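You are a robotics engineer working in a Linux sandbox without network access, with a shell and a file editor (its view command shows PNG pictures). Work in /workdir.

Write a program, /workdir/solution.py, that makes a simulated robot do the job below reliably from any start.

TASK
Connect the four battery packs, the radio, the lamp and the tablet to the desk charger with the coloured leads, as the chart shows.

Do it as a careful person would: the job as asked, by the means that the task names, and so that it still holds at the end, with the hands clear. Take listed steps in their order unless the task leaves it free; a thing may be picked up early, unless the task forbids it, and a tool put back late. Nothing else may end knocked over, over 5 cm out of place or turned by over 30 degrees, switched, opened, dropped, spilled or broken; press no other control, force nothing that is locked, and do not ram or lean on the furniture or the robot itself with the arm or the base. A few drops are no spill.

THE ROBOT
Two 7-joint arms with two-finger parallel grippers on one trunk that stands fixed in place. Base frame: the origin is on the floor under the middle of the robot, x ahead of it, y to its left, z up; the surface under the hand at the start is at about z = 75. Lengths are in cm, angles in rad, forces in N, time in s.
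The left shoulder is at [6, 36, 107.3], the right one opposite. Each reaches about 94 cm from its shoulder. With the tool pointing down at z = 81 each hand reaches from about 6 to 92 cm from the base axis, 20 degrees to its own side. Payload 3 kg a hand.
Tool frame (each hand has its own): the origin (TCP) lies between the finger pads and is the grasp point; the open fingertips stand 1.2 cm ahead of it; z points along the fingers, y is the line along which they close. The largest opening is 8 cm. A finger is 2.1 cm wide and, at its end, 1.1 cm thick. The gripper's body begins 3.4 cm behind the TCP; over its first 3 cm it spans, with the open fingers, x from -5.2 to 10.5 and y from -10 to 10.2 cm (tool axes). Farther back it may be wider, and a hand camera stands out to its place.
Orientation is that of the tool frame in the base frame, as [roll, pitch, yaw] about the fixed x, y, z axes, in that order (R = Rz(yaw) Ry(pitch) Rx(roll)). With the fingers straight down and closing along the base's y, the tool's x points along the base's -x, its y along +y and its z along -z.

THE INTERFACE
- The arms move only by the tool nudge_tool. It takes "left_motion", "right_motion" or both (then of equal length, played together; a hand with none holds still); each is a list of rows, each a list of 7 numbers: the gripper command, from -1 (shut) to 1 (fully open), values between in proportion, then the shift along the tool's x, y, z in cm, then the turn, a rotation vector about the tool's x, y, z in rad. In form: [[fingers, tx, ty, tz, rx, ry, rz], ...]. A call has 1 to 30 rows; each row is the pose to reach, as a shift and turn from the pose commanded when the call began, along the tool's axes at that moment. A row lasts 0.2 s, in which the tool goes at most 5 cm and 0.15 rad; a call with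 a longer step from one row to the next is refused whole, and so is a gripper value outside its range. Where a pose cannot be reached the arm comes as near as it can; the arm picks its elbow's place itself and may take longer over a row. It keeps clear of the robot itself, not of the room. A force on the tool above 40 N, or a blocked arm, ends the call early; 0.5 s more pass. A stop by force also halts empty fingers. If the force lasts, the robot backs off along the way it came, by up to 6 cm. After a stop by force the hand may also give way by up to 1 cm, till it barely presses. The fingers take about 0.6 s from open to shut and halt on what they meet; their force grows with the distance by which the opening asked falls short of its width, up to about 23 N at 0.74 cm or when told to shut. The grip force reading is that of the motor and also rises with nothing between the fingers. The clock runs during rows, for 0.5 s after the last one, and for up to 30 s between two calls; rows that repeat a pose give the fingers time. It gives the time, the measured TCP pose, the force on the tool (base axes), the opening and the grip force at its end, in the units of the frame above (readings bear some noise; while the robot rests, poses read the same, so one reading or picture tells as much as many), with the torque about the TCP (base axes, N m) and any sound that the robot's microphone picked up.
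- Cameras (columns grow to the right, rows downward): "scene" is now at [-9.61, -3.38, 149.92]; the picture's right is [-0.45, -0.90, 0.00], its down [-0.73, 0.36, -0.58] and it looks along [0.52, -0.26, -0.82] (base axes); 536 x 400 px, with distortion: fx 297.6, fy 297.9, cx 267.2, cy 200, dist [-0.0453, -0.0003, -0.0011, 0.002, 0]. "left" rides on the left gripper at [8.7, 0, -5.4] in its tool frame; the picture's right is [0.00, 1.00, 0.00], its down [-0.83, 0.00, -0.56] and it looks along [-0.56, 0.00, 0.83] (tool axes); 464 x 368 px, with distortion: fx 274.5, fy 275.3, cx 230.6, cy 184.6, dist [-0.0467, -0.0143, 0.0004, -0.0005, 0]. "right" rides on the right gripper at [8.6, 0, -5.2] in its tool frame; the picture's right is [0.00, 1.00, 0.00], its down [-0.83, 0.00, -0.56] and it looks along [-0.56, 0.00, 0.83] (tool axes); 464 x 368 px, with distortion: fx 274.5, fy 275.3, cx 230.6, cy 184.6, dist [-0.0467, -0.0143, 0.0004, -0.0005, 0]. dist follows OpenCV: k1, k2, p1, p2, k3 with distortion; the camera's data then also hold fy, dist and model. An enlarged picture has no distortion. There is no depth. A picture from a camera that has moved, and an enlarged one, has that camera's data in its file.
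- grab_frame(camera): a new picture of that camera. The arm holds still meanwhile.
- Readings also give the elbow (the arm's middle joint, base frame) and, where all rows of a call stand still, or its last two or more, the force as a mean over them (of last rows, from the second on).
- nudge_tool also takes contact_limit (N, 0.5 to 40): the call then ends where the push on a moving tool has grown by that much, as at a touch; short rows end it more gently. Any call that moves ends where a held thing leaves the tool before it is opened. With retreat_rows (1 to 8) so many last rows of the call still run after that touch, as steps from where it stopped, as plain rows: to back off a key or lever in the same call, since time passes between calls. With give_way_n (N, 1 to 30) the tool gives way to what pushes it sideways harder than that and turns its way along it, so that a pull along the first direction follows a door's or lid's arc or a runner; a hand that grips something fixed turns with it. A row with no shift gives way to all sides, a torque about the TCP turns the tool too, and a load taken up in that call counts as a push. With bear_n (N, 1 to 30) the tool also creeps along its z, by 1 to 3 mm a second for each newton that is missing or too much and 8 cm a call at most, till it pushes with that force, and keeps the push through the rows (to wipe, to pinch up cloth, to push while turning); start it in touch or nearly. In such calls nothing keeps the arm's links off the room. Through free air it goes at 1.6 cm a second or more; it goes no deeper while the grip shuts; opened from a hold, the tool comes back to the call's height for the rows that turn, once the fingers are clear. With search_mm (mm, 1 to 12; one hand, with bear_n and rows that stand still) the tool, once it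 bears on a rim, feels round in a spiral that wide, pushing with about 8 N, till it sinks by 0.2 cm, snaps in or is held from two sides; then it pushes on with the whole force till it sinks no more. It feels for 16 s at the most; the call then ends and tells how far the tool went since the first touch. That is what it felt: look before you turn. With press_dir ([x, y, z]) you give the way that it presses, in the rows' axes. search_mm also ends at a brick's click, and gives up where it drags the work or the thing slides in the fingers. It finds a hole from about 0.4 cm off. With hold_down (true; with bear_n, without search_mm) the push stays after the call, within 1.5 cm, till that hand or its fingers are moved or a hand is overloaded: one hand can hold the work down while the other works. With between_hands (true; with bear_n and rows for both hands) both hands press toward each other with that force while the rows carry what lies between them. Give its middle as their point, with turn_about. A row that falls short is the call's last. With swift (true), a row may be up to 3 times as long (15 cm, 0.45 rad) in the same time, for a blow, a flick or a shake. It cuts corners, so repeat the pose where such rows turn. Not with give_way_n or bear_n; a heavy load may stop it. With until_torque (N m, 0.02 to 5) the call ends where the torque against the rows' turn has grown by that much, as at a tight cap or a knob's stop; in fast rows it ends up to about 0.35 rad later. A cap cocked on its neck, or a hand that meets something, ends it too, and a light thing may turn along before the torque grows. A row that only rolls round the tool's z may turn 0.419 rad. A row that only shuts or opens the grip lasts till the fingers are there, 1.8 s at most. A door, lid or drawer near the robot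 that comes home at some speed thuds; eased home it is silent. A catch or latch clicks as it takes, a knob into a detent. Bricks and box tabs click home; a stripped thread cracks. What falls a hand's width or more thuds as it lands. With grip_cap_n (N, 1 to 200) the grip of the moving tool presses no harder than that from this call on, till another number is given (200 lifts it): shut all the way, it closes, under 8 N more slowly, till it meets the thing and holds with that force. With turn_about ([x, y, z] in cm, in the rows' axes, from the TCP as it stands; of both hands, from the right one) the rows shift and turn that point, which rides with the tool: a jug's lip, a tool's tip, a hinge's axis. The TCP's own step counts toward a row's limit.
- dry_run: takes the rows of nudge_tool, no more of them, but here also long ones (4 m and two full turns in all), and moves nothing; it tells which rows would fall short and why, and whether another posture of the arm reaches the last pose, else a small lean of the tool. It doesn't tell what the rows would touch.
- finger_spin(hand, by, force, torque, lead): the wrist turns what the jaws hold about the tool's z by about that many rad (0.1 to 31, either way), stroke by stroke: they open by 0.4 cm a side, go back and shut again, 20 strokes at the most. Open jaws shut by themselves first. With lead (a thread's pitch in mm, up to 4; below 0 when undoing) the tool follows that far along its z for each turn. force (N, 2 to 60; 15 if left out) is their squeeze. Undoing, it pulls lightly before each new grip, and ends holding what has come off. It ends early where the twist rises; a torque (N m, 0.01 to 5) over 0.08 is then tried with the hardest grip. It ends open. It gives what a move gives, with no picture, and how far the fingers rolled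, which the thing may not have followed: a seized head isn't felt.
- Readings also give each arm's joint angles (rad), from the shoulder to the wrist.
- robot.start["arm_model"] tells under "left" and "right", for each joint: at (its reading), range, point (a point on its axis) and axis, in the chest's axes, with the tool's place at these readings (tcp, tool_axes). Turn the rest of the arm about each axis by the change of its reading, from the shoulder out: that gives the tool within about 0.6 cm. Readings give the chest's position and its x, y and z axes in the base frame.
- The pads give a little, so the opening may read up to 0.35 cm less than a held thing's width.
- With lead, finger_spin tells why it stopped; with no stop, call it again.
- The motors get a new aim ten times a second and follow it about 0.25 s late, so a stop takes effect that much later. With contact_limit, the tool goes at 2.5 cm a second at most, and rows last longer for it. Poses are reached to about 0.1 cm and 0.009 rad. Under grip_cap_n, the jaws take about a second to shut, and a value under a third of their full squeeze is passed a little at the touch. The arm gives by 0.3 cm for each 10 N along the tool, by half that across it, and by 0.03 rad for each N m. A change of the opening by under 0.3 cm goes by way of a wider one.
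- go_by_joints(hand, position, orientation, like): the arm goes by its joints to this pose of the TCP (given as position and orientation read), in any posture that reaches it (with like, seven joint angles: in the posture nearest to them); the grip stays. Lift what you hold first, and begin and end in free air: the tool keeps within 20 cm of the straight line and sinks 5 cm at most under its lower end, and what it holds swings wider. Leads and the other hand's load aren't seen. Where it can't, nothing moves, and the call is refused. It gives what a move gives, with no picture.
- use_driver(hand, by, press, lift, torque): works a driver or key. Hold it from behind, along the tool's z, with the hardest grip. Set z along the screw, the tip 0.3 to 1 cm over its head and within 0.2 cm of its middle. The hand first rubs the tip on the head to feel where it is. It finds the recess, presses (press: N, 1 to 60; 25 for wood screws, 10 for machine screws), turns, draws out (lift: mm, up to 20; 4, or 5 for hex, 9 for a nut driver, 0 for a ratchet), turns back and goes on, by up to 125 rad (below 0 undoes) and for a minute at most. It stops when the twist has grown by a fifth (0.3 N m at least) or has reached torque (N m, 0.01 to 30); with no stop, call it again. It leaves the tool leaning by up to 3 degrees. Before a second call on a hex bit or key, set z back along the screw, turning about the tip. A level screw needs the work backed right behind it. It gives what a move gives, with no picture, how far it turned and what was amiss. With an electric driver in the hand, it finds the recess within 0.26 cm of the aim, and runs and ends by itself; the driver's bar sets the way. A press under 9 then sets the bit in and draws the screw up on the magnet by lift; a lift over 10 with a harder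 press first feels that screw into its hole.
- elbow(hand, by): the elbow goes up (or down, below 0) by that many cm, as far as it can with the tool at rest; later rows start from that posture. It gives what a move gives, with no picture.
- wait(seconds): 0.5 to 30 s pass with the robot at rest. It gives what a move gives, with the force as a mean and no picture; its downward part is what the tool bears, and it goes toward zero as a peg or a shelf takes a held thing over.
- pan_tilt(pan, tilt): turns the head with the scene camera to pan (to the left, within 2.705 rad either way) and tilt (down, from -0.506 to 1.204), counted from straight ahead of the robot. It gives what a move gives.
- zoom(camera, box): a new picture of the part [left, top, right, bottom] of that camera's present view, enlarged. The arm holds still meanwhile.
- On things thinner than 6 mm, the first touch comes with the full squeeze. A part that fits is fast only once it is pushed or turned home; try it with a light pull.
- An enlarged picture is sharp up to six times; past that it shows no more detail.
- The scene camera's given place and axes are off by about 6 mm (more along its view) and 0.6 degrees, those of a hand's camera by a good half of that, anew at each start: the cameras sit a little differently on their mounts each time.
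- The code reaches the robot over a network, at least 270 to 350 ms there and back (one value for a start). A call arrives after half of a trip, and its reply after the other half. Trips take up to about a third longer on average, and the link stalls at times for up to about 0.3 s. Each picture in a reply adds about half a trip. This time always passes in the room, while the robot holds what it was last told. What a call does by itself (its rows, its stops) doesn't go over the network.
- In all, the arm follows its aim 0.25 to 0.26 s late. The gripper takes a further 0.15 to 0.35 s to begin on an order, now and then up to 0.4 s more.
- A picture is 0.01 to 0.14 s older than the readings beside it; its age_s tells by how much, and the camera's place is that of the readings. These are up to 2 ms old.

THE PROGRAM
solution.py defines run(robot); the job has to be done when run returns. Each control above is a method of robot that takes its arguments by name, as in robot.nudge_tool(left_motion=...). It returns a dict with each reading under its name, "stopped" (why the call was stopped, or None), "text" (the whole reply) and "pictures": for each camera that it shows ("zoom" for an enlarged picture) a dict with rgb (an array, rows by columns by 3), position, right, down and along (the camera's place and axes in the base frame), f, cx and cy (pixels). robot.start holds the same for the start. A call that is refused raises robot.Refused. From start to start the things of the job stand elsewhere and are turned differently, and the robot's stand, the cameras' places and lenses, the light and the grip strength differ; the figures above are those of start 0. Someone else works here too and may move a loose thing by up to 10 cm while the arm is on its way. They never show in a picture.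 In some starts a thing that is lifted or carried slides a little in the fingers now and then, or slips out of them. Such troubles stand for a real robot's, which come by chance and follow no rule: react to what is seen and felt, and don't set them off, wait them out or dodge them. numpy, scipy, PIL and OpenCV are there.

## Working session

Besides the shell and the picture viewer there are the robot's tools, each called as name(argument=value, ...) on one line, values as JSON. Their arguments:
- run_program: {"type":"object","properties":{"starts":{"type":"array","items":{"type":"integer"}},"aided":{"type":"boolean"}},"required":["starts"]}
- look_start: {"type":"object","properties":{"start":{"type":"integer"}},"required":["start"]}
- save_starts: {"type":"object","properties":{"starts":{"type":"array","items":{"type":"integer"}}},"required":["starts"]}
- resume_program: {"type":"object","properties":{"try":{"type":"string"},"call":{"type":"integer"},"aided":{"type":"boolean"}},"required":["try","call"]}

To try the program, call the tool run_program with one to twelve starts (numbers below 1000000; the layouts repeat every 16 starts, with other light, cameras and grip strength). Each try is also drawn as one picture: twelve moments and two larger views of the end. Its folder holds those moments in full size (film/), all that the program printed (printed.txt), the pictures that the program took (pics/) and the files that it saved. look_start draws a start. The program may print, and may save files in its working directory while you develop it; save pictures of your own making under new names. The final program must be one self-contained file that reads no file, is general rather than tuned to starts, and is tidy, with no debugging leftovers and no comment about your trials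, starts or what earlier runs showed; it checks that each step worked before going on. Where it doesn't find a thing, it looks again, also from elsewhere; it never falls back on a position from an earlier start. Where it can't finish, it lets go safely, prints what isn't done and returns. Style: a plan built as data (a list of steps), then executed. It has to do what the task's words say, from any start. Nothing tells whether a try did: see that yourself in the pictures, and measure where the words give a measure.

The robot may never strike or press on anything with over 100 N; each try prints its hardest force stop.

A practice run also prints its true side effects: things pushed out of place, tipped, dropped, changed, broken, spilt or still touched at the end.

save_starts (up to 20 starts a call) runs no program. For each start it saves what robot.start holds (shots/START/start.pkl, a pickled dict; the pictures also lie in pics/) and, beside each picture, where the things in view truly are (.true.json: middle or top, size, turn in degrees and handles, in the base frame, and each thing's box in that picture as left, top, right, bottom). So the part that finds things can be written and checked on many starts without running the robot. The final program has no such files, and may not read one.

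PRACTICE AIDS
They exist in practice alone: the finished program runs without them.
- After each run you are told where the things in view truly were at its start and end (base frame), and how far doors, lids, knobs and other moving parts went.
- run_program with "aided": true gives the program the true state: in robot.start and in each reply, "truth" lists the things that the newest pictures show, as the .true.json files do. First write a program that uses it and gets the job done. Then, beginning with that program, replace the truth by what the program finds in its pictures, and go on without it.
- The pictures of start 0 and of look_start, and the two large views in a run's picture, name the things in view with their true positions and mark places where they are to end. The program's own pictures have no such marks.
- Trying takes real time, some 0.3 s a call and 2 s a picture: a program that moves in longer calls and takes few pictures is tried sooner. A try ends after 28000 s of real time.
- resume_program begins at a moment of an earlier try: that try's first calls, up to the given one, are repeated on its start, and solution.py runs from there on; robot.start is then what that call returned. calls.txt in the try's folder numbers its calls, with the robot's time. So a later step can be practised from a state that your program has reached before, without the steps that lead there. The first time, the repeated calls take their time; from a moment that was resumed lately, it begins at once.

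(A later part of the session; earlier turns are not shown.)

```bash
cd /workdir && cat src/15_colours.py src/20_sockets.py src/25_survey.py
```

```text
# ---------------------------------------------------------------- colours

# hue, how far it may be off (degrees), full saturation
HUES = {"red": (0, 11, 0.7), "orange": (22, 11, 0.7), "yellow": (45, 12, 0.7),
        "green": (127, 40, 0.48), "blue": (217, 18, 0.65), "purple": (254, 18, 0.45)}
COLOURS = (*HUES, "black")


def colour_masks(rgb, white):
    """For each lead colour, how much of each pixel (0 to 1) has it; `white` is the light background's colour."""
    red, green, blue = np.moveaxis(rgb / np.asarray(white, np.float32), -1, 0)
    warm, fresh = red - (green + blue) / 2, (green - blue) * 0.866
    value = np.maximum(np.maximum(red, green), blue)
    hue, chroma = np.degrees(np.arctan2(fresh, warm)), np.hypot(warm, fresh)
    saturation = chroma / (value + 0.05)
    masks = {}
    for colour, (middle, reach, full) in HUES.items():
        off = np.abs((hue - middle + 180) % 360 - 180)
        masks[colour] = (np.clip((saturation / full - 0.2) / 0.6, 0, 1) * np.clip((reach - off) / 4 + 0.5, 0, 1)
                         * np.clip((chroma - 0.05) / 0.05, 0, 1))
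    masks["black"] = np.clip((0.52 - value) / 0.24, 0, 1) * np.clip((0.13 - chroma) / 0.05, 0, 1)
    return masks
# ---------------------------------------------------------------- sockets

SOCKET_OPENINGS = {"round": (0.62, 0.62), "flat": (1.32, 0.54), "small": (0.93, 0.37)}
FACE_STEP = 0.025


def socket_filters(kind):
    """Averaging kernels for the four sides of a socket's light rim and three parts of its dark inside."""
    width, height = SOCKET_OPENINGS[kind]
    y, z = np.meshgrid(np.arange(-36, 37) * FACE_STEP, np.arange(-20, 21) * FACE_STEP, indexing="ij")
    if kind == "round":
        outside, sideways = np.hypot(y, z) - width / 2, np.abs(y) > np.abs(z)
    else:
        beyond_y, beyond_z = np.abs(y) - width / 2, np.abs(z) - height / 2
        outside, sideways = np.maximum(beyond_y, beyond_z), beyond_y > beyond_z
    rim, inside = (outside > 0.01) & (outside < 0.09), outside < -0.06
    third = (width - 0.12) / 6
    rims = [rim & sideways & (y > 0), rim & sideways & (y < 0), rim & ~sideways & (z > 0), rim & ~sideways & (z < 0)]
    insides = [inside & (y > third), inside & (y < -third), inside & (np.abs(y) <= third)]
    edge = np.exp(-((outside - 0.05) / 0.04) ** 2) - np.exp(-((outside + 0.05) / 0.04) ** 2)
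    return [[(m / m.sum()).astype(np.float32) for m in part] for part in (rims, insides)] + [edge - edge.mean()]


def spot_sockets(view, face_x, y_range, z_range):
    """The sockets that one picture shows on the upright plane through the devices' faces."""
    ys, zs = np.arange(*y_range, FACE_STEP), np.arange(*z_range, FACE_STEP)
    face, seen = view.sample(grid(face_x, ys, zs))
    seen = ndimage.minimum_filter(seen, (73, 41), mode="constant")
    light = np.log(face.mean(-1) + 6)
    found = []
    for kind in SOCKET_OPENINGS:
        rims, insides, edge = socket_filters(kind)
        score = (np.min([cv2.filter2D(light, -1, k) for k in rims], 0)
                 - np.max([cv2.filter2D(light, -1, k) for k in insides], 0)) * seen
        sharp = cv2.filter2D(light, -1, edge.astype(np.float32))
        for i, j in peaks(score, 0.18, 25):
            near = sharp[i - 4:i + 5, j - 4:j + 5]
            di, dj = ndimage.center_of_mass(np.maximum(near - 0.8 * near.max(), 0) + 1e-9)
            point = np.array([face_x, ys[i] + (di - 4) * FACE_STEP, zs[j] + (dj - 4) * FACE_STEP])
            around = np.concatenate([face[i - 36:i - 30, j - 8:j + 9], face[i + 31:i + 37, j - 8:j + 9]])
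            found.append({"kind": kind, "score": score[i, j], "point": point, "view": view,
                          "pixel": view.project(point), "face": np.median(around, (0, 1))})
    found.sort(key=lambda s: -s["score"])
    return [s for n, s in enumerate(found) if all(np.linalg.norm(s["point"] - t["point"]) > 0.9 for t in found[:n])]
def group_sightings(sightings):
    """Sightings of one socket each, from left to right; all sockets lie at one height."""
    heights, scores = np.array([[s["point"][2], s["score"]] for s in sightings]).T
    row = max(heights, key=lambda z: scores[np.abs(heights - z) < 0.35].sum())
    groups = []
    for sighting in sorted(sightings, key=lambda s: -s["score"]):
        if abs(sighting["point"][2] - row) < 0.7:
            group = next((g for g in groups if abs(g[0]["point"][1] - sighting["point"][1]) < 1.3), None)
            if group is None:
                groups.append([sighting])
            elif group[0]["kind"] == sighting["kind"]:
                group.append(sighting)
    return sorted((g for g in groups if len(g) > 1 and g[0]["score"] > 0.28), key=lambda g: -g[0]["point"][1])


def calibrate(groups, mount):
    """The camera's mount and the sockets' places that explain all sightings best."""
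    by_view = {}
    for number, group in enumerate(groups):
        for sighting in group:
            by_view.setdefault(sighting["view"], []).append((number, sighting["pixel"]))

    def misfit(unknowns):
        places = unknowns[6:].reshape(-1, 3)
        parts = [unknowns[:3] / 0.8, unknowns[3:6] / 0.012, (places[:, 0] - places[:, 0].mean()) / 0.1]
        for view, seen in by_view.items():
            view.set_mount(unknowns[:6])
            points, pixels = places[[n for n, _ in seen]], np.array([p for _, p in seen])
            distance = np.linalg.norm(points - view.position, axis=1)[:, None]
            parts.append(((view.project(points) - pixels) / view.focal * distance).ravel() / 0.02)
        return np.concatenate(parts)

    unknowns = np.r_[mount, np.ravel([np.mean([s["point"] for s in g], 0) for g in groups])]
    scale = np.r_[[0.1] * 3, [0.005] * 3, [0.1] * 3 * len(groups)]
    for loss in ("soft_l1", "cauchy"):
        fit = least_squares(misfit, unknowns, loss=loss, x_scale=scale)
        unknowns = fit.x
    log("calibrate", (unknowns[:6] * [1, 1, 1, 1000, 1000, 1000]), "sd", np.sqrt(np.diag(np.linalg.inv(fit.jac.T @ fit.jac)))[[0, 1, 2, 6, 7, 8]], "res", np.percentile(np.abs(misfit(unknowns)[6 + len(groups):]), [50, 90, 100]) * 0.02)  #DBG
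    misfit(unknowns)
    return unknowns[:6], unknowns[6:].reshape(-1, 3)


def name_sockets(groups, places):
    """Names by kind, order and the colour of the face around them; None unless all are there."""
    found = {name: [] for name in ("pack", "port", "usb", "radio", "lamp", "tablet")}
    faces = [np.median([s["face"] for s in group], 0) for group in groups]
    for group, place, face in zip(groups, places, faces):
        if group[0]["kind"] == "round":
            owner = "pack" if face[2] > 1.5 * face[0] else "port"
        elif group[0]["kind"] == "flat":
            owner = "usb"
        elif face[0] > 1.6 * face[2]:
            owner = "radio"
        else:
            owner = "lamp" if face.mean() < 0.5 * np.max(np.mean(faces, 1)) else "tablet"
        found[owner].append(place)
    log("sockets", {k: len(v) for k, v in found.items()}, [len(g) for g in groups], [round(float(g[0]["score"]), 2) for g in groups])  #DBG
    if [len(owned) for owned in found.values()] != [4, 4, 3, 1, 1, 1]:
        return None
    names = DEVICES[:4] + PORTS + DEVICES[4:]
    return dict(zip(names, (place for owned in found.values() for place in owned)))


def find_packs(view):
    """The middle of the blue battery packs' front edge, roughly; None if they aren't in the picture."""
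    red, green, blue = np.moveaxis(view.rgb, -1, 0)
    mask = ((blue > 1.5 * red) & (blue > 1.3 * green) & (blue > 35)).astype(np.uint8)
    mask = cv2.morphologyEx(mask, cv2.MORPH_OPEN, np.ones((3, 3)))
    mask = cv2.morphologyEx(mask, cv2.MORPH_CLOSE, np.ones((9, 9)))
    count, labels, stats, _ = cv2.connectedComponentsWithStats(mask)
    for label in 1 + np.argsort(-stats[1:, cv2.CC_STAT_AREA])[:3]:
        rows, cols = np.nonzero(labels == label)
        points = view.on_plane(np.c_[cols, rows], 2, TABLE + 0.5)
        front = np.percentile(points[:, 0], 3)
        right, left = np.percentile(points[points[:, 0] < front + 2.5, 1], [3, 97])
        if 10 < left - right < 16 and rows.min() > 3:
            return np.array([front - 0.3, (left + right) / 2, TABLE])
    return None


# ---------------------------------------------------------------- chart

def chart_row(masks, colours_at):
    """The seven colours of a row from left to right; black takes the place that the others leave."""
    order = sorted(colours_at, key=lambda colour: colours_at[colour][0])
    spots = np.array([colours_at[colour] for colour in order])
    gaps = np.diff(spots[:, 0])
    pitch = np.median(gaps)
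    if np.ptp(spots[:, 1]) > 0.8 * pitch or gaps.min() < 0.7 * pitch or gaps.max() > 2.4 * pitch:
        return None
    places = {n + 1: spots[n:n + 2].mean(0) for n in np.nonzero(gaps > 1.5 * pitch)[0]}
    places = places or {0: spots[0] - (pitch, 0), len(order): spots[-1] + (pitch, 0)}
    darkness = ndimage.uniform_filter(masks["black"], int(pitch))
    dark = {n: ndimage.map_coordinates(darkness, place[:, None], order=0)[0] for n, place in places.items()}
    slot = max(dark, key=dark.get)
    return order[:slot] + ["black"] + order[slot:] if dark[slot] > 0.02 else None


def read_chart(view, middle):
    """{colour: (port, device)} from the chart, whose upper row is the ports and lower row the devices."""
    step = 0.1
    sheet, seen = view.sample(grid(middle[0], middle[1] + np.arange(24, -24, -step), middle[2] + np.arange(14, -12, -step)))
    light = sheet[seen].mean(-1)
    masks = colour_masks(sheet * seen[..., None] + 255.0 * ~seen[..., None],
                         np.median(sheet[seen][light >= np.percentile(light, 70)], 0))
    upper, lower = {}, {}
    for colour in HUES:
        mask = masks[colour] > 0.35
        labels, count = ndimage.label(ndimage.binary_dilation(mask, iterations=12))
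        if count == 0:
            return None
        across, down = np.nonzero(mask & (labels == 1 + np.argmax(ndimage.sum(mask, labels, range(1, count + 1)))))
        top, bottom = np.percentile(down, [0.5, 99.5])
        if (bottom - top) * step < 9:
            return None
        for row, chosen in ((upper, down < top + 2.3 / step), (lower, down > bottom - 3.2 / step)):
            row[colour] = np.array([np.percentile(at[chosen], [4, 96]).mean() for at in (across, down)])
    upper, lower = chart_row(masks, upper), chart_row(masks, lower)
    if upper is None or lower is None or set(upper[:4]) != set(lower[:4]):
        return None
    return {colour: (PORTS[upper.index(colour)], DEVICES[lower.index(colour)]) for colour in COLOURS}
```

```bash
cd /workdir && cat src/30_plugs.py src/40_desk.py src/45_grasp.py
```

```text
# ---------------------------------------------------------------- plugs

# length, width and height of the body, length of the metal tip
PLUG_SIZES = {"round": (2.4, 1.1, 1.1, 0.9), "flat": (2.3, 1.6, 0.9, 0.95), "small": (2.3, 1.3, 0.9, 0.7)}
BOOT_LENGTH, CABLE_RADIUS, BODY_ROUNDING = 0.95, 0.2, 0.2
MAP_STEP = 0.1

# how far a plug's pose may be off before a picture: along, aside, up, roll, pitch, yaw
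LYING = np.array([1.0, 1.0, 0.1, 0.06, 0.05, 0.5])
LEANING = np.array([1.0, 1.0, 0.5, 0.15, 0.2, 0.5])
HELD = np.array([0.25, 0.04, 0.4, 0.02, 0.2, 0.02])
SEATED = np.array([0.6, 0.1, 0.05, 0.03, 0.03, 0.05])


class Plug:
    """A plug's pose: `front` is the middle of its body's front, the first of its `axes` points along the tip."""

    def __init__(self, colour, kind, front, axes):
        self.colour, self.kind, self.front, self.axes, self.match = colour, kind, front, axes, 0.0
        self.length, self.width, self.height, self.tip = PLUG_SIZES[kind]
        self.yaw = np.arctan2(axes[1, 0], axes[0, 0])
        self.middle = self.point(-self.length / 2)
    def __repr__(self):  #DBG
        return f"{self.colour} {self.kind} {self.front} ypr {Rotation.from_matrix(self.axes).as_euler('ZYX')} m{self.match:.2f}"  #DBG

    def point(self, along):
        return self.front + along * self.axes[:, 0]

    def at(self, front, axes):
        return Plug(self.colour, self.kind, front, axes)

    def moved(self, by):
        return self.at(self.front + self.axes @ by[:3], self.axes @ Rotation.from_rotvec(by[3:]).as_matrix())

    def seen_from(self, position, rotation):
        """The plug in the frame of a hand with this pose."""
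        return self.at((self.front - position) @ rotation, rotation.T @ self.axes)

    def carried_by(self, position, rotation):
        """A held plug in the base frame, for this pose of the hand."""
        return self.at(position + rotation @ self.front, rotation @ self.axes)

    def hand_pose(self, front, axes):
        """The pose of the hand that puts a held plug there."""
        rotation = axes @ self.axes.T
        return front - rotation @ self.front, rotation

    def corners(self, margin=0.0):
        half = np.array([self.length, self.width, self.height]) / 2 + margin
        return self.middle + grid(*np.outer(half, [-1, 1])).reshape(-1, 3) @ self.axes.T

    def parts(self):
        """Body, boot and the cable's beginning, each as the points of a convex core and a radius around it."""
        ring = np.roll(heading(np.arange(8) * np.pi / 4), 1, -1) @ self.axes.T
        rear, end = self.point(-self.length), self.point(-self.length - BOOT_LENGTH)
        return [(self.corners(-BODY_ROUNDING), BODY_ROUNDING), (np.r_[rear + 0.38 * ring, end + 0.26 * ring], 0.0),
                (np.array([end, end - self.axes[:, 0]]), CABLE_RADIUS)]


def level(yaw=0.0, pitch=0.0, roll=0.0):
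    """The axes of a plug that was level and pointed ahead, after the hand has turned it by these angles."""
    return attitude(yaw, pitch, roll) @ attitude().T


def hull_distance(points, corners):
    """Signed distance of plane points from the convex hull of `corners`."""
    start = corners[cv2.convexHull(corners.astype(np.float32), returnPoints=False)[:, 0]]
    ex, ey = (np.roll(start, -1, 0) - start).T[..., None]
    dx, dy = points[:, 0] - start[:, :1], points[:, 1] - start[:, 1:]
    along = np.clip((dx * ex + dy * ey) / (ex * ex + ey * ey + 1e-9), 0, 1)
    distance = np.sqrt(((dx - along * ex) ** 2 + (dy - along * ey) ** 2).min(0))
    side = dx * ey - dy * ex
    return np.where((side < 0).all(0) | (side > 0).all(0), -distance, distance)


class Outline:
    """What a picture shows within `reach` of a plug, on a plane through it that faces the camera."""

    STEP = 0.06

    def __init__(self, view, plug, reach):
        self.eye, self.centre = view.position, plug.middle
        self.sight = (self.centre - self.eye) / np.linalg.norm(self.centre - self.eye)
        across = np.cross(view.axes[:, 1], self.sight)
        across /= np.linalg.norm(across)
        self.plane = np.array([across, np.cross(self.sight, across)])
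        solid = np.concatenate([self.flatten(core)[0] for core, _ in plug.parts()[:2]])
        spans = [np.arange(low - reach - 0.2, high + reach + 0.2, self.STEP) for low, high in zip(solid.min(0), solid.max(0))]
        flat = np.stack(np.meshgrid(*spans, indexing="ij"), -1)
        own, seen = view.sample(self.centre + flat @ self.plane, view.masks[plug.colour])
        hidden = view.sample(self.centre + flat @ self.plane, view.covered(plug.colour))[0]
        if plug.colour == "black":
            own = ndimage.grey_closing(own, 7)
        self.points, usable = flat.reshape(-1, 2), (seen & (hidden < 0.3)).ravel()
        distance = self.distance(plug, 2)
        self.visible = usable[distance < 0].mean()
        cable, scale = self.flatten(np.array([plug.point(-plug.length - BOOT_LENGTH - more) for more in (0.4, 2.5)]))
        usable &= (distance < reach) & ((hull_distance(self.points, cable) > 0.45 * scale) | (distance < -0.1))
        self.points, self.own = self.points[usable], own.ravel()[usable]

    def flatten(self, points):
        rays = points - self.eye
        scale = (self.centre - self.eye) @ self.sight / (rays @ self.sight)
        return rays @ self.plane.T * scale[:, None], scale.mean()

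    def distance(self, plug, count=3):
        flat = [(*self.flatten(core), radius) for core, radius in plug.parts()[:count]]
        return np.min([hull_distance(self.points, core) - radius * scale for core, scale, radius in flat], 0)


def fit_plug(prior, views, spread):
    """The pose that matches the plug's outline in the pictures best; `spread` is how far `prior` may be off."""
    by = np.zeros(6)
    for reach, softness in ((0.7, 0.16), (0.45, 0.09), (0.3, 0.06)):
        plug = prior.moved(by)
        outlines = [Outline(view, plug, reach) for view in views]
        if min(len(outline.own) for outline in outlines) < 80:
            return plug
        own = np.concatenate([outline.own for outline in outlines])
        distance, *nudged = [np.concatenate([outline.distance(pose) for outline in outlines])
                             for pose in [plug] + [prior.moved(by + nudge) for nudge in 0.02 * np.eye(6)]]
        slope, weight, change = (np.array(nudged) - distance).T / 0.02, 6 * softness, np.zeros(6)
        for _ in range(6):
            edge = np.tanh((distance + slope @ change) / softness)
            jacobian = slope * (0.5 * (edge * edge - 1) / softness)[:, None]
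            change -= np.linalg.solve(weight * jacobian.T @ jacobian + np.diag(spread ** -2.0),
                                      weight * jacobian.T @ (0.5 - 0.5 * edge - own) + (by + change) / spread ** 2)
            change = np.clip(change, -reach, reach)
        by += change
    plug = prior.moved(by)
    overlaps = [np.array([0.5 - 0.5 * np.tanh(outline.distance(plug) / softness), outline.own]) for outline in outlines]
    plug.match = min(pair.min(0).sum() / (pair.max(0).sum() + 1e-6) for pair in overlaps)
    plug.match *= min(1, 0.4 + max(outline.visible for outline in outlines))
    return plug


def plug_filters(yaw):
    """Averaging kernels for the two halves of a plug's body, its boot, and the places that it leaves free."""
    span = np.arange(-26, 27) * MAP_STEP
    x, y = np.meshgrid(span, span, indexing="ij")
    along, aside = x * np.cos(yaw) + y * np.sin(yaw), np.abs(y * np.cos(yaw) - x * np.sin(yaw))
    zones = ((0, 1.0, 0, 0.46), (-1.0, 0, 0, 0.46), (-2.5, -1.4, 0, 0.2), (1.6, 2.3, 0, 0.46), (-2.4, -1.7, 0.55, 0.9))
    masks = [(along > a) & (along <= b) & (aside >= c) & (aside < d) for a, b, c, d in zones]
    return [(mask / mask.sum()).astype(np.float32).ravel() for mask in masks]


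PLUG_YAWS = np.arange(-18, 18) * np.pi / 18
PLUG_FILTERS = np.array([plug_filters(yaw) for yaw in PLUG_YAWS]).transpose(1, 2, 0)


def spot_plugs(view, colour, kinds, table):
    """What may be plugs of that colour on `table` (a grid MAP_STEP apart), each as {kind: its fit as that kind}."""
    own, seen = view.sample(table + 0.6 * UP, view.masks[colour])
    if colour == "black":
        own = ndimage.grey_closing(own, 4)
    own = np.pad(own * seen, 26)
    filled = np.maximum(own, 0.5 * np.pad(view.sample(table + 0.6 * UP, view.covered(colour))[0] * seen, 26))
    solid = ndimage.uniform_filter(own, 9)[26:-26:2, 26:-26:2]
    spots = 2 * np.argwhere(solid > 0.45)[np.argsort(-solid[solid > 0.45])[:1200]]
    if not len(spots):
        return []
    own, filled = (np.array([image[i:i + 53, j:j + 53].ravel() for i, j in spots]) for image in (own, filled))
    front, rear, boot, ahead, beside = PLUG_FILTERS
    score = np.minimum(filled @ front, filled @ rear) + 0.4 * filled @ boot - 0.6 * own @ ahead - 0.5 * own @ beside
    found, tried = [], []
    for n in np.argsort(-score.max(1)):
        middle, yaw = table[tuple(spots[n])], PLUG_YAWS[score[n].argmax()]
        if score[n].max() < 0.7 or len(tried) == 4:
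            break
        if all(np.linalg.norm(middle - other) > 1.1 for other in tried):
            tried.append(middle)
            guesses = [Plug(colour, kind, middle + heading(yaw) * 1.15 + UP * PLUG_SIZES[kind][2] / 2, level(yaw))
                       for kind in set(kinds)]
            found.append({guess.kind: fit_plug(guess, [view], LYING) for guess in guesses})
            log("      cand", round(float(score[n].max()), 2), list(found[-1].values()))  #DBG
    return found


def best_plugs(spotted, kinds):
    """Of the spotted ones, the different plugs that match the kinds best; one for each kind, or None."""
    def worth(plugs):
        real = [plug for plug in plugs if plug]
        if any(np.linalg.norm(a.middle - b.middle) < 1.0 for a, b in itertools.combinations(real, 2)):
            return -1
        return sum(plug.match - 0.66 for plug in real)

    return max(itertools.product(*([None] + [fits[kind] for fits in spotted] for kind in kinds)), key=worth)
# ---------------------------------------------------------------- the desk

SHOULDER = np.array([6.0, -36.0, 107.3])
SOCKET_HEIGHT, CABLE_LENGTH, WALL_BESIDE_TABLET = 3.6, 38.5, 8.9

# first and last socket of a thing, how far it reaches beyond them, how far behind the faces it begins, its height
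BLOCKS = (("pack 1", "pack 4", 2.0, 0.0, 7.2), ("port 1", "port C", 2.8, 0.0, 6.7), ("radio", "radio", 4.2, 0.0, 8.6),
          ("lamp", "lamp", 3.2, 0.0, 5.6), ("lamp", "lamp", 1.0, 0.3, 11.3), ("lamp", "lamp", 2.0, 0.6, 11.3),
          ("lamp", "lamp", 3.0, 1.2, 11.3), ("tablet", "tablet", 4.4, 0.0, 6.0),
          ("tablet", "tablet", 4.4, 1.7, 7.0), ("tablet", "tablet", 4.4, 3.2, 8.3), ("tablet", "tablet", 4.4, 4.5, 9.8),
          ("pack 1", "tablet", 0.0, 11.0, 32.0))

# turns of a plug (yaw, pitch, roll) with which it still goes into its socket, the straightest first
LEANS = ((0, 0, 0), (0, 0.04, 0), (0, 0, -0.07), (-0.06, 0, 0.06), (-0.11, 0, 0.12), (-0.12, 0, 0.14),
         (0, 0.09, 0), (0, 0.04, -0.13))


def hand_hull():
    """Points on the gripper's body, its camera and the wrist, in the tool frame."""
    middle = ((1.6, 2.35), (2.45, 2.5), (3.45, 3.0), (4.25, 3.65), (5.2, 4.55), (5.2, 7.0))
    sides = ((1.6, 2.55), (2.5, 2.9), (3.3, 3.3), (4.3, 4.3), (4.6, 5.3), (4.6, 7.0))
    ends = ((1.6, 3.0), (2.5, 3.3), (3.25, 4.05), (4.0, 5.0), (4.0, 7.5))
    body = [(side * x, y, -back) for y in np.linspace(-9.6, 9.6, 17) for side in (1, -1)
            for x, back in (middle if abs(y) < 2.5 else sides if abs(y) < 7 else ends)]
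    camera = [(x, y, -back) for x, back in ((8.0, 3.9), (10.4, 5.55), (10.4, 8.0)) for y in (-2.5, 0, 2.5)]
    wrist = [heading(np.arange(12) * np.pi / 6) * radius - back * UP for radius, back in ((6.0, 14), (7.5, 23))]
    return np.concatenate([body, camera, grid([-2, 2], [-10.2, 10.2], -9).reshape(-1, 3), *wrist])


HULL = hand_hull()


def hull_points(positions, rotations):
    return positions[..., None, :] + HULL @ np.swapaxes(rotations, -1, -2)


def finger_points(positions, rotations, openings):
    """Points on the fingers, for one pose or for many."""
    finger = np.array([(x, y, z) for x in (-PAD_HALF_WIDTH, PAD_HALF_WIDTH)
                       for y, z in ((0, PAD_REACH), (FINGER_THICKNESS, PAD_REACH), (0, 0), (1.4, 0), (2.4, -1.6))])
    finger = finger + np.multiply.outer(openings, LEFT / 2)[..., None, :]
    return positions[..., None, :] + np.concatenate([finger, finger * (1, -1, 1)], -2) @ np.swapaxes(rotations, -1, -2)


def spare_reach(positions, rotations):
    """How much farther the arm could stretch."""
    along = rotations[..., 2]
    wrist = positions - 21.0 * along - SHOULDER
    ahead = (wrist * along).sum(-1)
    return 71.0 - np.hypot(np.sqrt((wrist * wrist).sum(-1) - ahead * ahead) - 8.8, ahead)


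class Desk:
    """The devices and the wall as the sockets place them, and what is plugged in."""

    def __init__(self, sockets):
        self.sockets, self.plugged = sockets, {}
        self.face, _, height = np.median(list(sockets.values()), 0)
        self.top, self.wall = height - SOCKET_HEIGHT, sockets["tablet"][1] - WALL_BESIDE_TABLET
        self.edge = sockets["pack 1"][1] + 7.5
        self.table = grid(np.arange(self.face - 33, self.face - 0.4, MAP_STEP),
                          np.arange(self.wall + 0.2, self.edge, MAP_STEP), self.top)
        self.leads = {colour: np.zeros(self.table.shape[:2], np.float32) for colour in COLOURS}
        self.loops = {}
        self.blocks = [((self.face + behind, sockets[last][1] - beyond, 0),
                        (self.face + 40, sockets[first][1] + beyond, self.top + tall))
                       for first, last, beyond, behind, tall in BLOCKS]
        self.blocks.append(((-100, -200, 0), (200, self.wall, 300)))

    def room(self, positions, rotations, openings, plugs=True):
        """How far the hand stays from the devices, the wall and the plugs in their sockets."""
        points = np.concatenate([hull_points(positions, rotations), finger_points(positions, rotations, openings)], -2)
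        blocks = list(self.blocks)
        for plug in self.plugged.values() if plugs else ():
            corners = plug.corners()
            blocks.append(((corners[:, 0].min() - BOOT_LENGTH, corners[:, 1].min(), 0), corners.max(0)))
        return np.min([np.maximum(low - points, points - high).max(-1).min(-1) for low, high in blocks], 0)

    def off_the_wall(self, position, rotation, margin=1.2):
        """The pose, shifted to the left if the hand would come closer to the wall."""
        return position + LEFT * max(0, self.wall + margin - hull_points(position, rotation)[:, 1].min()), rotation

    def way_in(self, held, socket):
        """The number of the first lean with which the hand can bring the held plug home, or None."""
        for number, lean in enumerate(LEANS):
            position, rotation = held.hand_pose(self.sockets[socket], level(*lean))
            if self.room(position, rotation, held.width, plugs=False) > 0.2 and spare_reach(position, rotation) > 0:
                return number
        return None

    def around(self, place, reach):
        """The slices of the table's grid within `reach` of a place."""
        middle = (place[:2] - self.table[0, 0, :2]) / MAP_STEP
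        return tuple(slice(int(np.clip(at - reach / MAP_STEP, 0, size - 2)), int(max(2, at + reach / MAP_STEP)))
                     for at, size in zip(middle, self.table.shape))

    def note_leads(self, view):
        """Takes over from a picture from above where the leads lie."""
        blocked, seen = view.sample(self.table + 0.3 * UP, view.blocked)
        seen &= blocked == 0
        pixels = view.project(self.table + 0.3 * UP).astype(np.float32)
        for colour, lead in self.leads.items():
            lead[seen] = cv2.remap(view.masks[colour], pixels, None, cv2.INTER_LINEAR)[seen]

    def loop(self, sockets):
        """Points along a lead as it will lie when it is in both sockets."""
        ends = np.array([self.sockets[socket] for socket in sockets])
        half = abs(ends[0, 1] - ends[1, 1]) / 2
        depth = np.sqrt(max(9, 2 * (CABLE_LENGTH / np.pi) ** 2 - half ** 2))
        return ends.mean(0) - 3.3 * FORWARD - (depth, half, 0) * heading(np.linspace(-np.pi / 2, np.pi / 2, 40))

    def expect_loop(self, colour, sockets):
        line = np.round((self.loop(sockets) - self.table[0, 0])[:, 1::-1] / MAP_STEP).astype(np.int32)
        self.loops[colour] = cv2.polylines(np.zeros_like(self.leads[colour]), [line], False, 1.0, 4)

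    def look_up(self, image, points):
        """The values of a map of the table at these points."""
        at = np.round((points[..., :2] - self.table[0, 0, :2]) / MAP_STEP).astype(int)
        at = np.clip(at, 0, np.array(image.shape) - 1)
        return image[at[..., 0], at[..., 1]]

    def free_spot(self, colour, near, anchor=None):
        """A place for a plug in the open, near a place and not too far from the plug at `anchor`."""
        others = sum(lead + 0.5 * self.loops[other] for other, lead in self.leads.items() if other != colour)
        crowd = ndimage.uniform_filter(others, (45, 45)) + 0.5 * ndimage.uniform_filter(others, (45, 20))
        spots = grid(np.arange(self.face - 23, self.face - 8.5, 0.5), np.arange(self.wall + 13, self.edge - 4, 0.5), self.top)
        cost = 60 * self.look_up(crowd, spots) + 0.25 * np.linalg.norm((spots - near)[..., :2], axis=-1)
        if anchor is not None:
            cost += np.maximum(0, np.linalg.norm(spots - anchor, axis=-1) - 0.7 * CABLE_LENGTH)
        return spots[np.unravel_index(cost.argmin(), cost.shape)]
# ---------------------------------------------------------------- grasps

Grasp = namedtuple("Grasp", "position rotation opening on_table cost")

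FIRM_PATCH, REGRASP_COST, OVER_CABLES = 0.42, 2.5, 0.45

# turn against the plug, pitch, roll, TCP behind the plug's front, fingertips over the table, spare opening, shift aside
GRASP_CHOICES = np.array([(turn, pitch, roll, back, lift, *jaws) for turn, pitch, roll, back, lift, jaws in itertools.product(
    (0, 0.15, -0.15, 0.3, -0.3, 0.45, -0.45, 0.6, -0.6), (0.0, 0.2, 0.35, 0.48, 0.55), (0, 0.12, -0.12, 0.24, -0.24, 0.35, -0.35),
    (1.0, 1.85, 2.05, 2.3), (0, OVER_CABLES), ((0.55, 0), (1.2, 0), (1.2, 0.3), (1.2, -0.3), (2.0, 0.6), (2.0, -0.6)))])


def tip_depth(pitch):
    """How far the fingertips' lowest corner is below the TCP."""
    return PAD_HALF_WIDTH * np.abs(np.sin(pitch)) + PAD_REACH * np.cos(pitch)


def patch(held):
    """The area in which each pad touches the held plug."""
    steps = (np.arange(20) + 0.5) / 20
    side = held.front + grid(-steps * held.length, 0, (steps - 0.5) * held.height) @ held.axes.T
    return np.mean((np.abs(side[..., 0]) < PAD_HALF_WIDTH) & (np.abs(side[..., 2]) < PAD_REACH)) * held.length * held.height


def clutter(desk, plug):
    """Maps of the cables and of the other plugs around a plug."""
    cables, bodies = np.zeros((2, *desk.table.shape[:2]), np.float32)
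    part = desk.around(plug.middle, 6)
    local = (desk.table[part] - plug.front) @ level(plug.yaw)
    itself = (np.abs(local[..., 1]) < plug.width / 2 + 0.25) & (local[..., 0] < 1.2) & (local[..., 0] > -4.2)
    for colour, lead in desk.leads.items():
        lead = np.clip(2 * lead[part] - 0.5, 0, 1) * ~(itself & (colour in (plug.colour, "black")))
        cables[part] = np.maximum(cables[part], lead)
        bodies[part] = np.maximum(bodies[part], ndimage.grey_opening(lead, 7))
    return cables, ndimage.grey_dilation(bodies, 3)


def plan_grasp(desk, plug, socket, whim=0.0, seed=0):
    """The best way to take a plug for this socket, or None; `whim` varies the choice after a miss."""
    turn, pitch, roll, back, lift, spare, aside = GRASP_CHOICES.T
    cost = (1.5 * np.abs(turn) + 4 * turn ** 2 + 4 * np.abs(roll) + 0.8 * np.abs(pitch - 0.35) + 0.5 * np.abs(back - 1.85)
            + lift + 0.6 * np.abs(spare - 1.2) + 0.3 * np.abs(aside))
    holds, which = np.unique(GRASP_CHOICES[:, [1, 3, 4]], axis=0, return_inverse=True)
    extra = []
    for tilt, behind, above in holds:
        front = np.array([behind, 0, plug.height / 2 - tip_depth(tilt) - 0.08 - above])
        held = plug.at(front, np.eye(3)).seen_from(np.zeros(3), attitude(0, tilt))
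        lean, area = desk.way_in(held, socket), patch(held)
        extra.append(np.inf if area < 0.2 else REGRASP_COST if lean is None or area < FIRM_PATCH + 0.05 else 0.15 * lean)
    cost += np.array(extra)[which.ravel()]
    if whim:
        chance = np.random.default_rng(seed)
        for column in GRASP_CHOICES.T:
            values, which = np.unique(column, return_inverse=True)
            cost += whim * chance.random(len(values))[which]

    yaw = plug.yaw + turn
    rotations = attitude(yaw, pitch, roll)
    openings = plug.width + spare + 2.0 * np.abs(np.sin(turn)) + plug.height * np.abs(np.sin(roll))
    lowest = desk.top + lift + tip_depth(pitch) * np.cos(roll) + (openings / 2 + FINGER_THICKNESS) * np.abs(np.sin(roll))
    heights = np.maximum(lowest, plug.point(-1.4)[2] - plug.height / 2 + tip_depth(pitch) - 0.3)
    grip = plug.point(-1.4)
    sideways = aside + (heights - grip[2]) * np.tan(roll)
    positions = grip - (back - 1.4)[:, None] * heading(yaw) + sideways[:, None] * heading(yaw + np.pi / 2)
    positions[:, 2] = heights

    cables, bodies = clutter(desk, plug)
    best = None
    order = np.argsort(cost)
    for some in np.split(order, np.arange(250, len(order), 250)):
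        if cost[some[0]] > (best.cost if best else 12):
            break
        some = some[(spare_reach(positions[some], rotations[some]) > 0) & np.isfinite(cost[some])]
        hull = hull_points(positions[some], rotations[some]).min(1)
        keep = (hull[:, 2] > desk.top + 0.35) & (hull[:, 1] > desk.wall + 0.45)
        some, low = some[keep], hull[keep, 2] < desk.top + 1.2
        total = cost[some] + 0.4 * low
        for inner, outer, weights in ((0, FINGER_THICKNESS + 0.15, (6, 30)), (-1, 0, (20, 30))):
            x, share, side = grid(np.linspace(-1, 1, 9) * PAD_HALF_WIDTH, np.linspace(0.1, 0.9, 5), [1, -1]).reshape(-1, 3).T
            half = openings[some, None] / 2
            y = side * (half + share * outer + share * inner * (half - plug.width / 2 + 0.2))
            tips = positions[some, None] + np.stack(np.broadcast_arrays(x, y, PAD_REACH), -1) @ rotations[some].transpose(0, 2, 1)
            above = tips[..., 2] - desk.top
            total += weights[0] * (desk.look_up(cables, tips) * np.where(above < OVER_CABLES - 0.01, 2, 0.15)).mean(1)
            total += weights[1] * (desk.look_up(bodies, tips) * (above < 1.2)).mean(1)
        better = total < (best.cost if best else np.inf)
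        some, total = some[better], total[better]
        if len(some):
            total[desk.room(positions[some], rotations[some], openings[some]) < 0.3] = np.inf
            if np.isfinite(total.min()):
                n = some[total.argmin()]
                best = Grasp(positions[n], rotations[n], openings[n], lift[n] == 0 and heights[n] == lowest[n], total.min())
                chosen = GRASP_CHOICES[n]  #DBG
    log("    grasp", plug, socket, (chosen.tolist(), round(float(best.cost), 2)) if best else None)  #DBG
    return best


def awkward(grasp):
    return grasp is None or abs(grasp.rotation[2, 1]) > 0.3


def left_lying(plug, anchor):
    """Roughly how a plug will lie once the other end of its lead is at `anchor`."""
    apart = plug.middle[1] - anchor[1]
    share = np.clip((abs(apart) - 10) / 22, 0, 1)
    yaw = (1 - share) * plug.yaw + share * np.copysign(1.35, apart)
    return plug.at(plug.middle + heading(yaw) * plug.length / 2, level(yaw))
```

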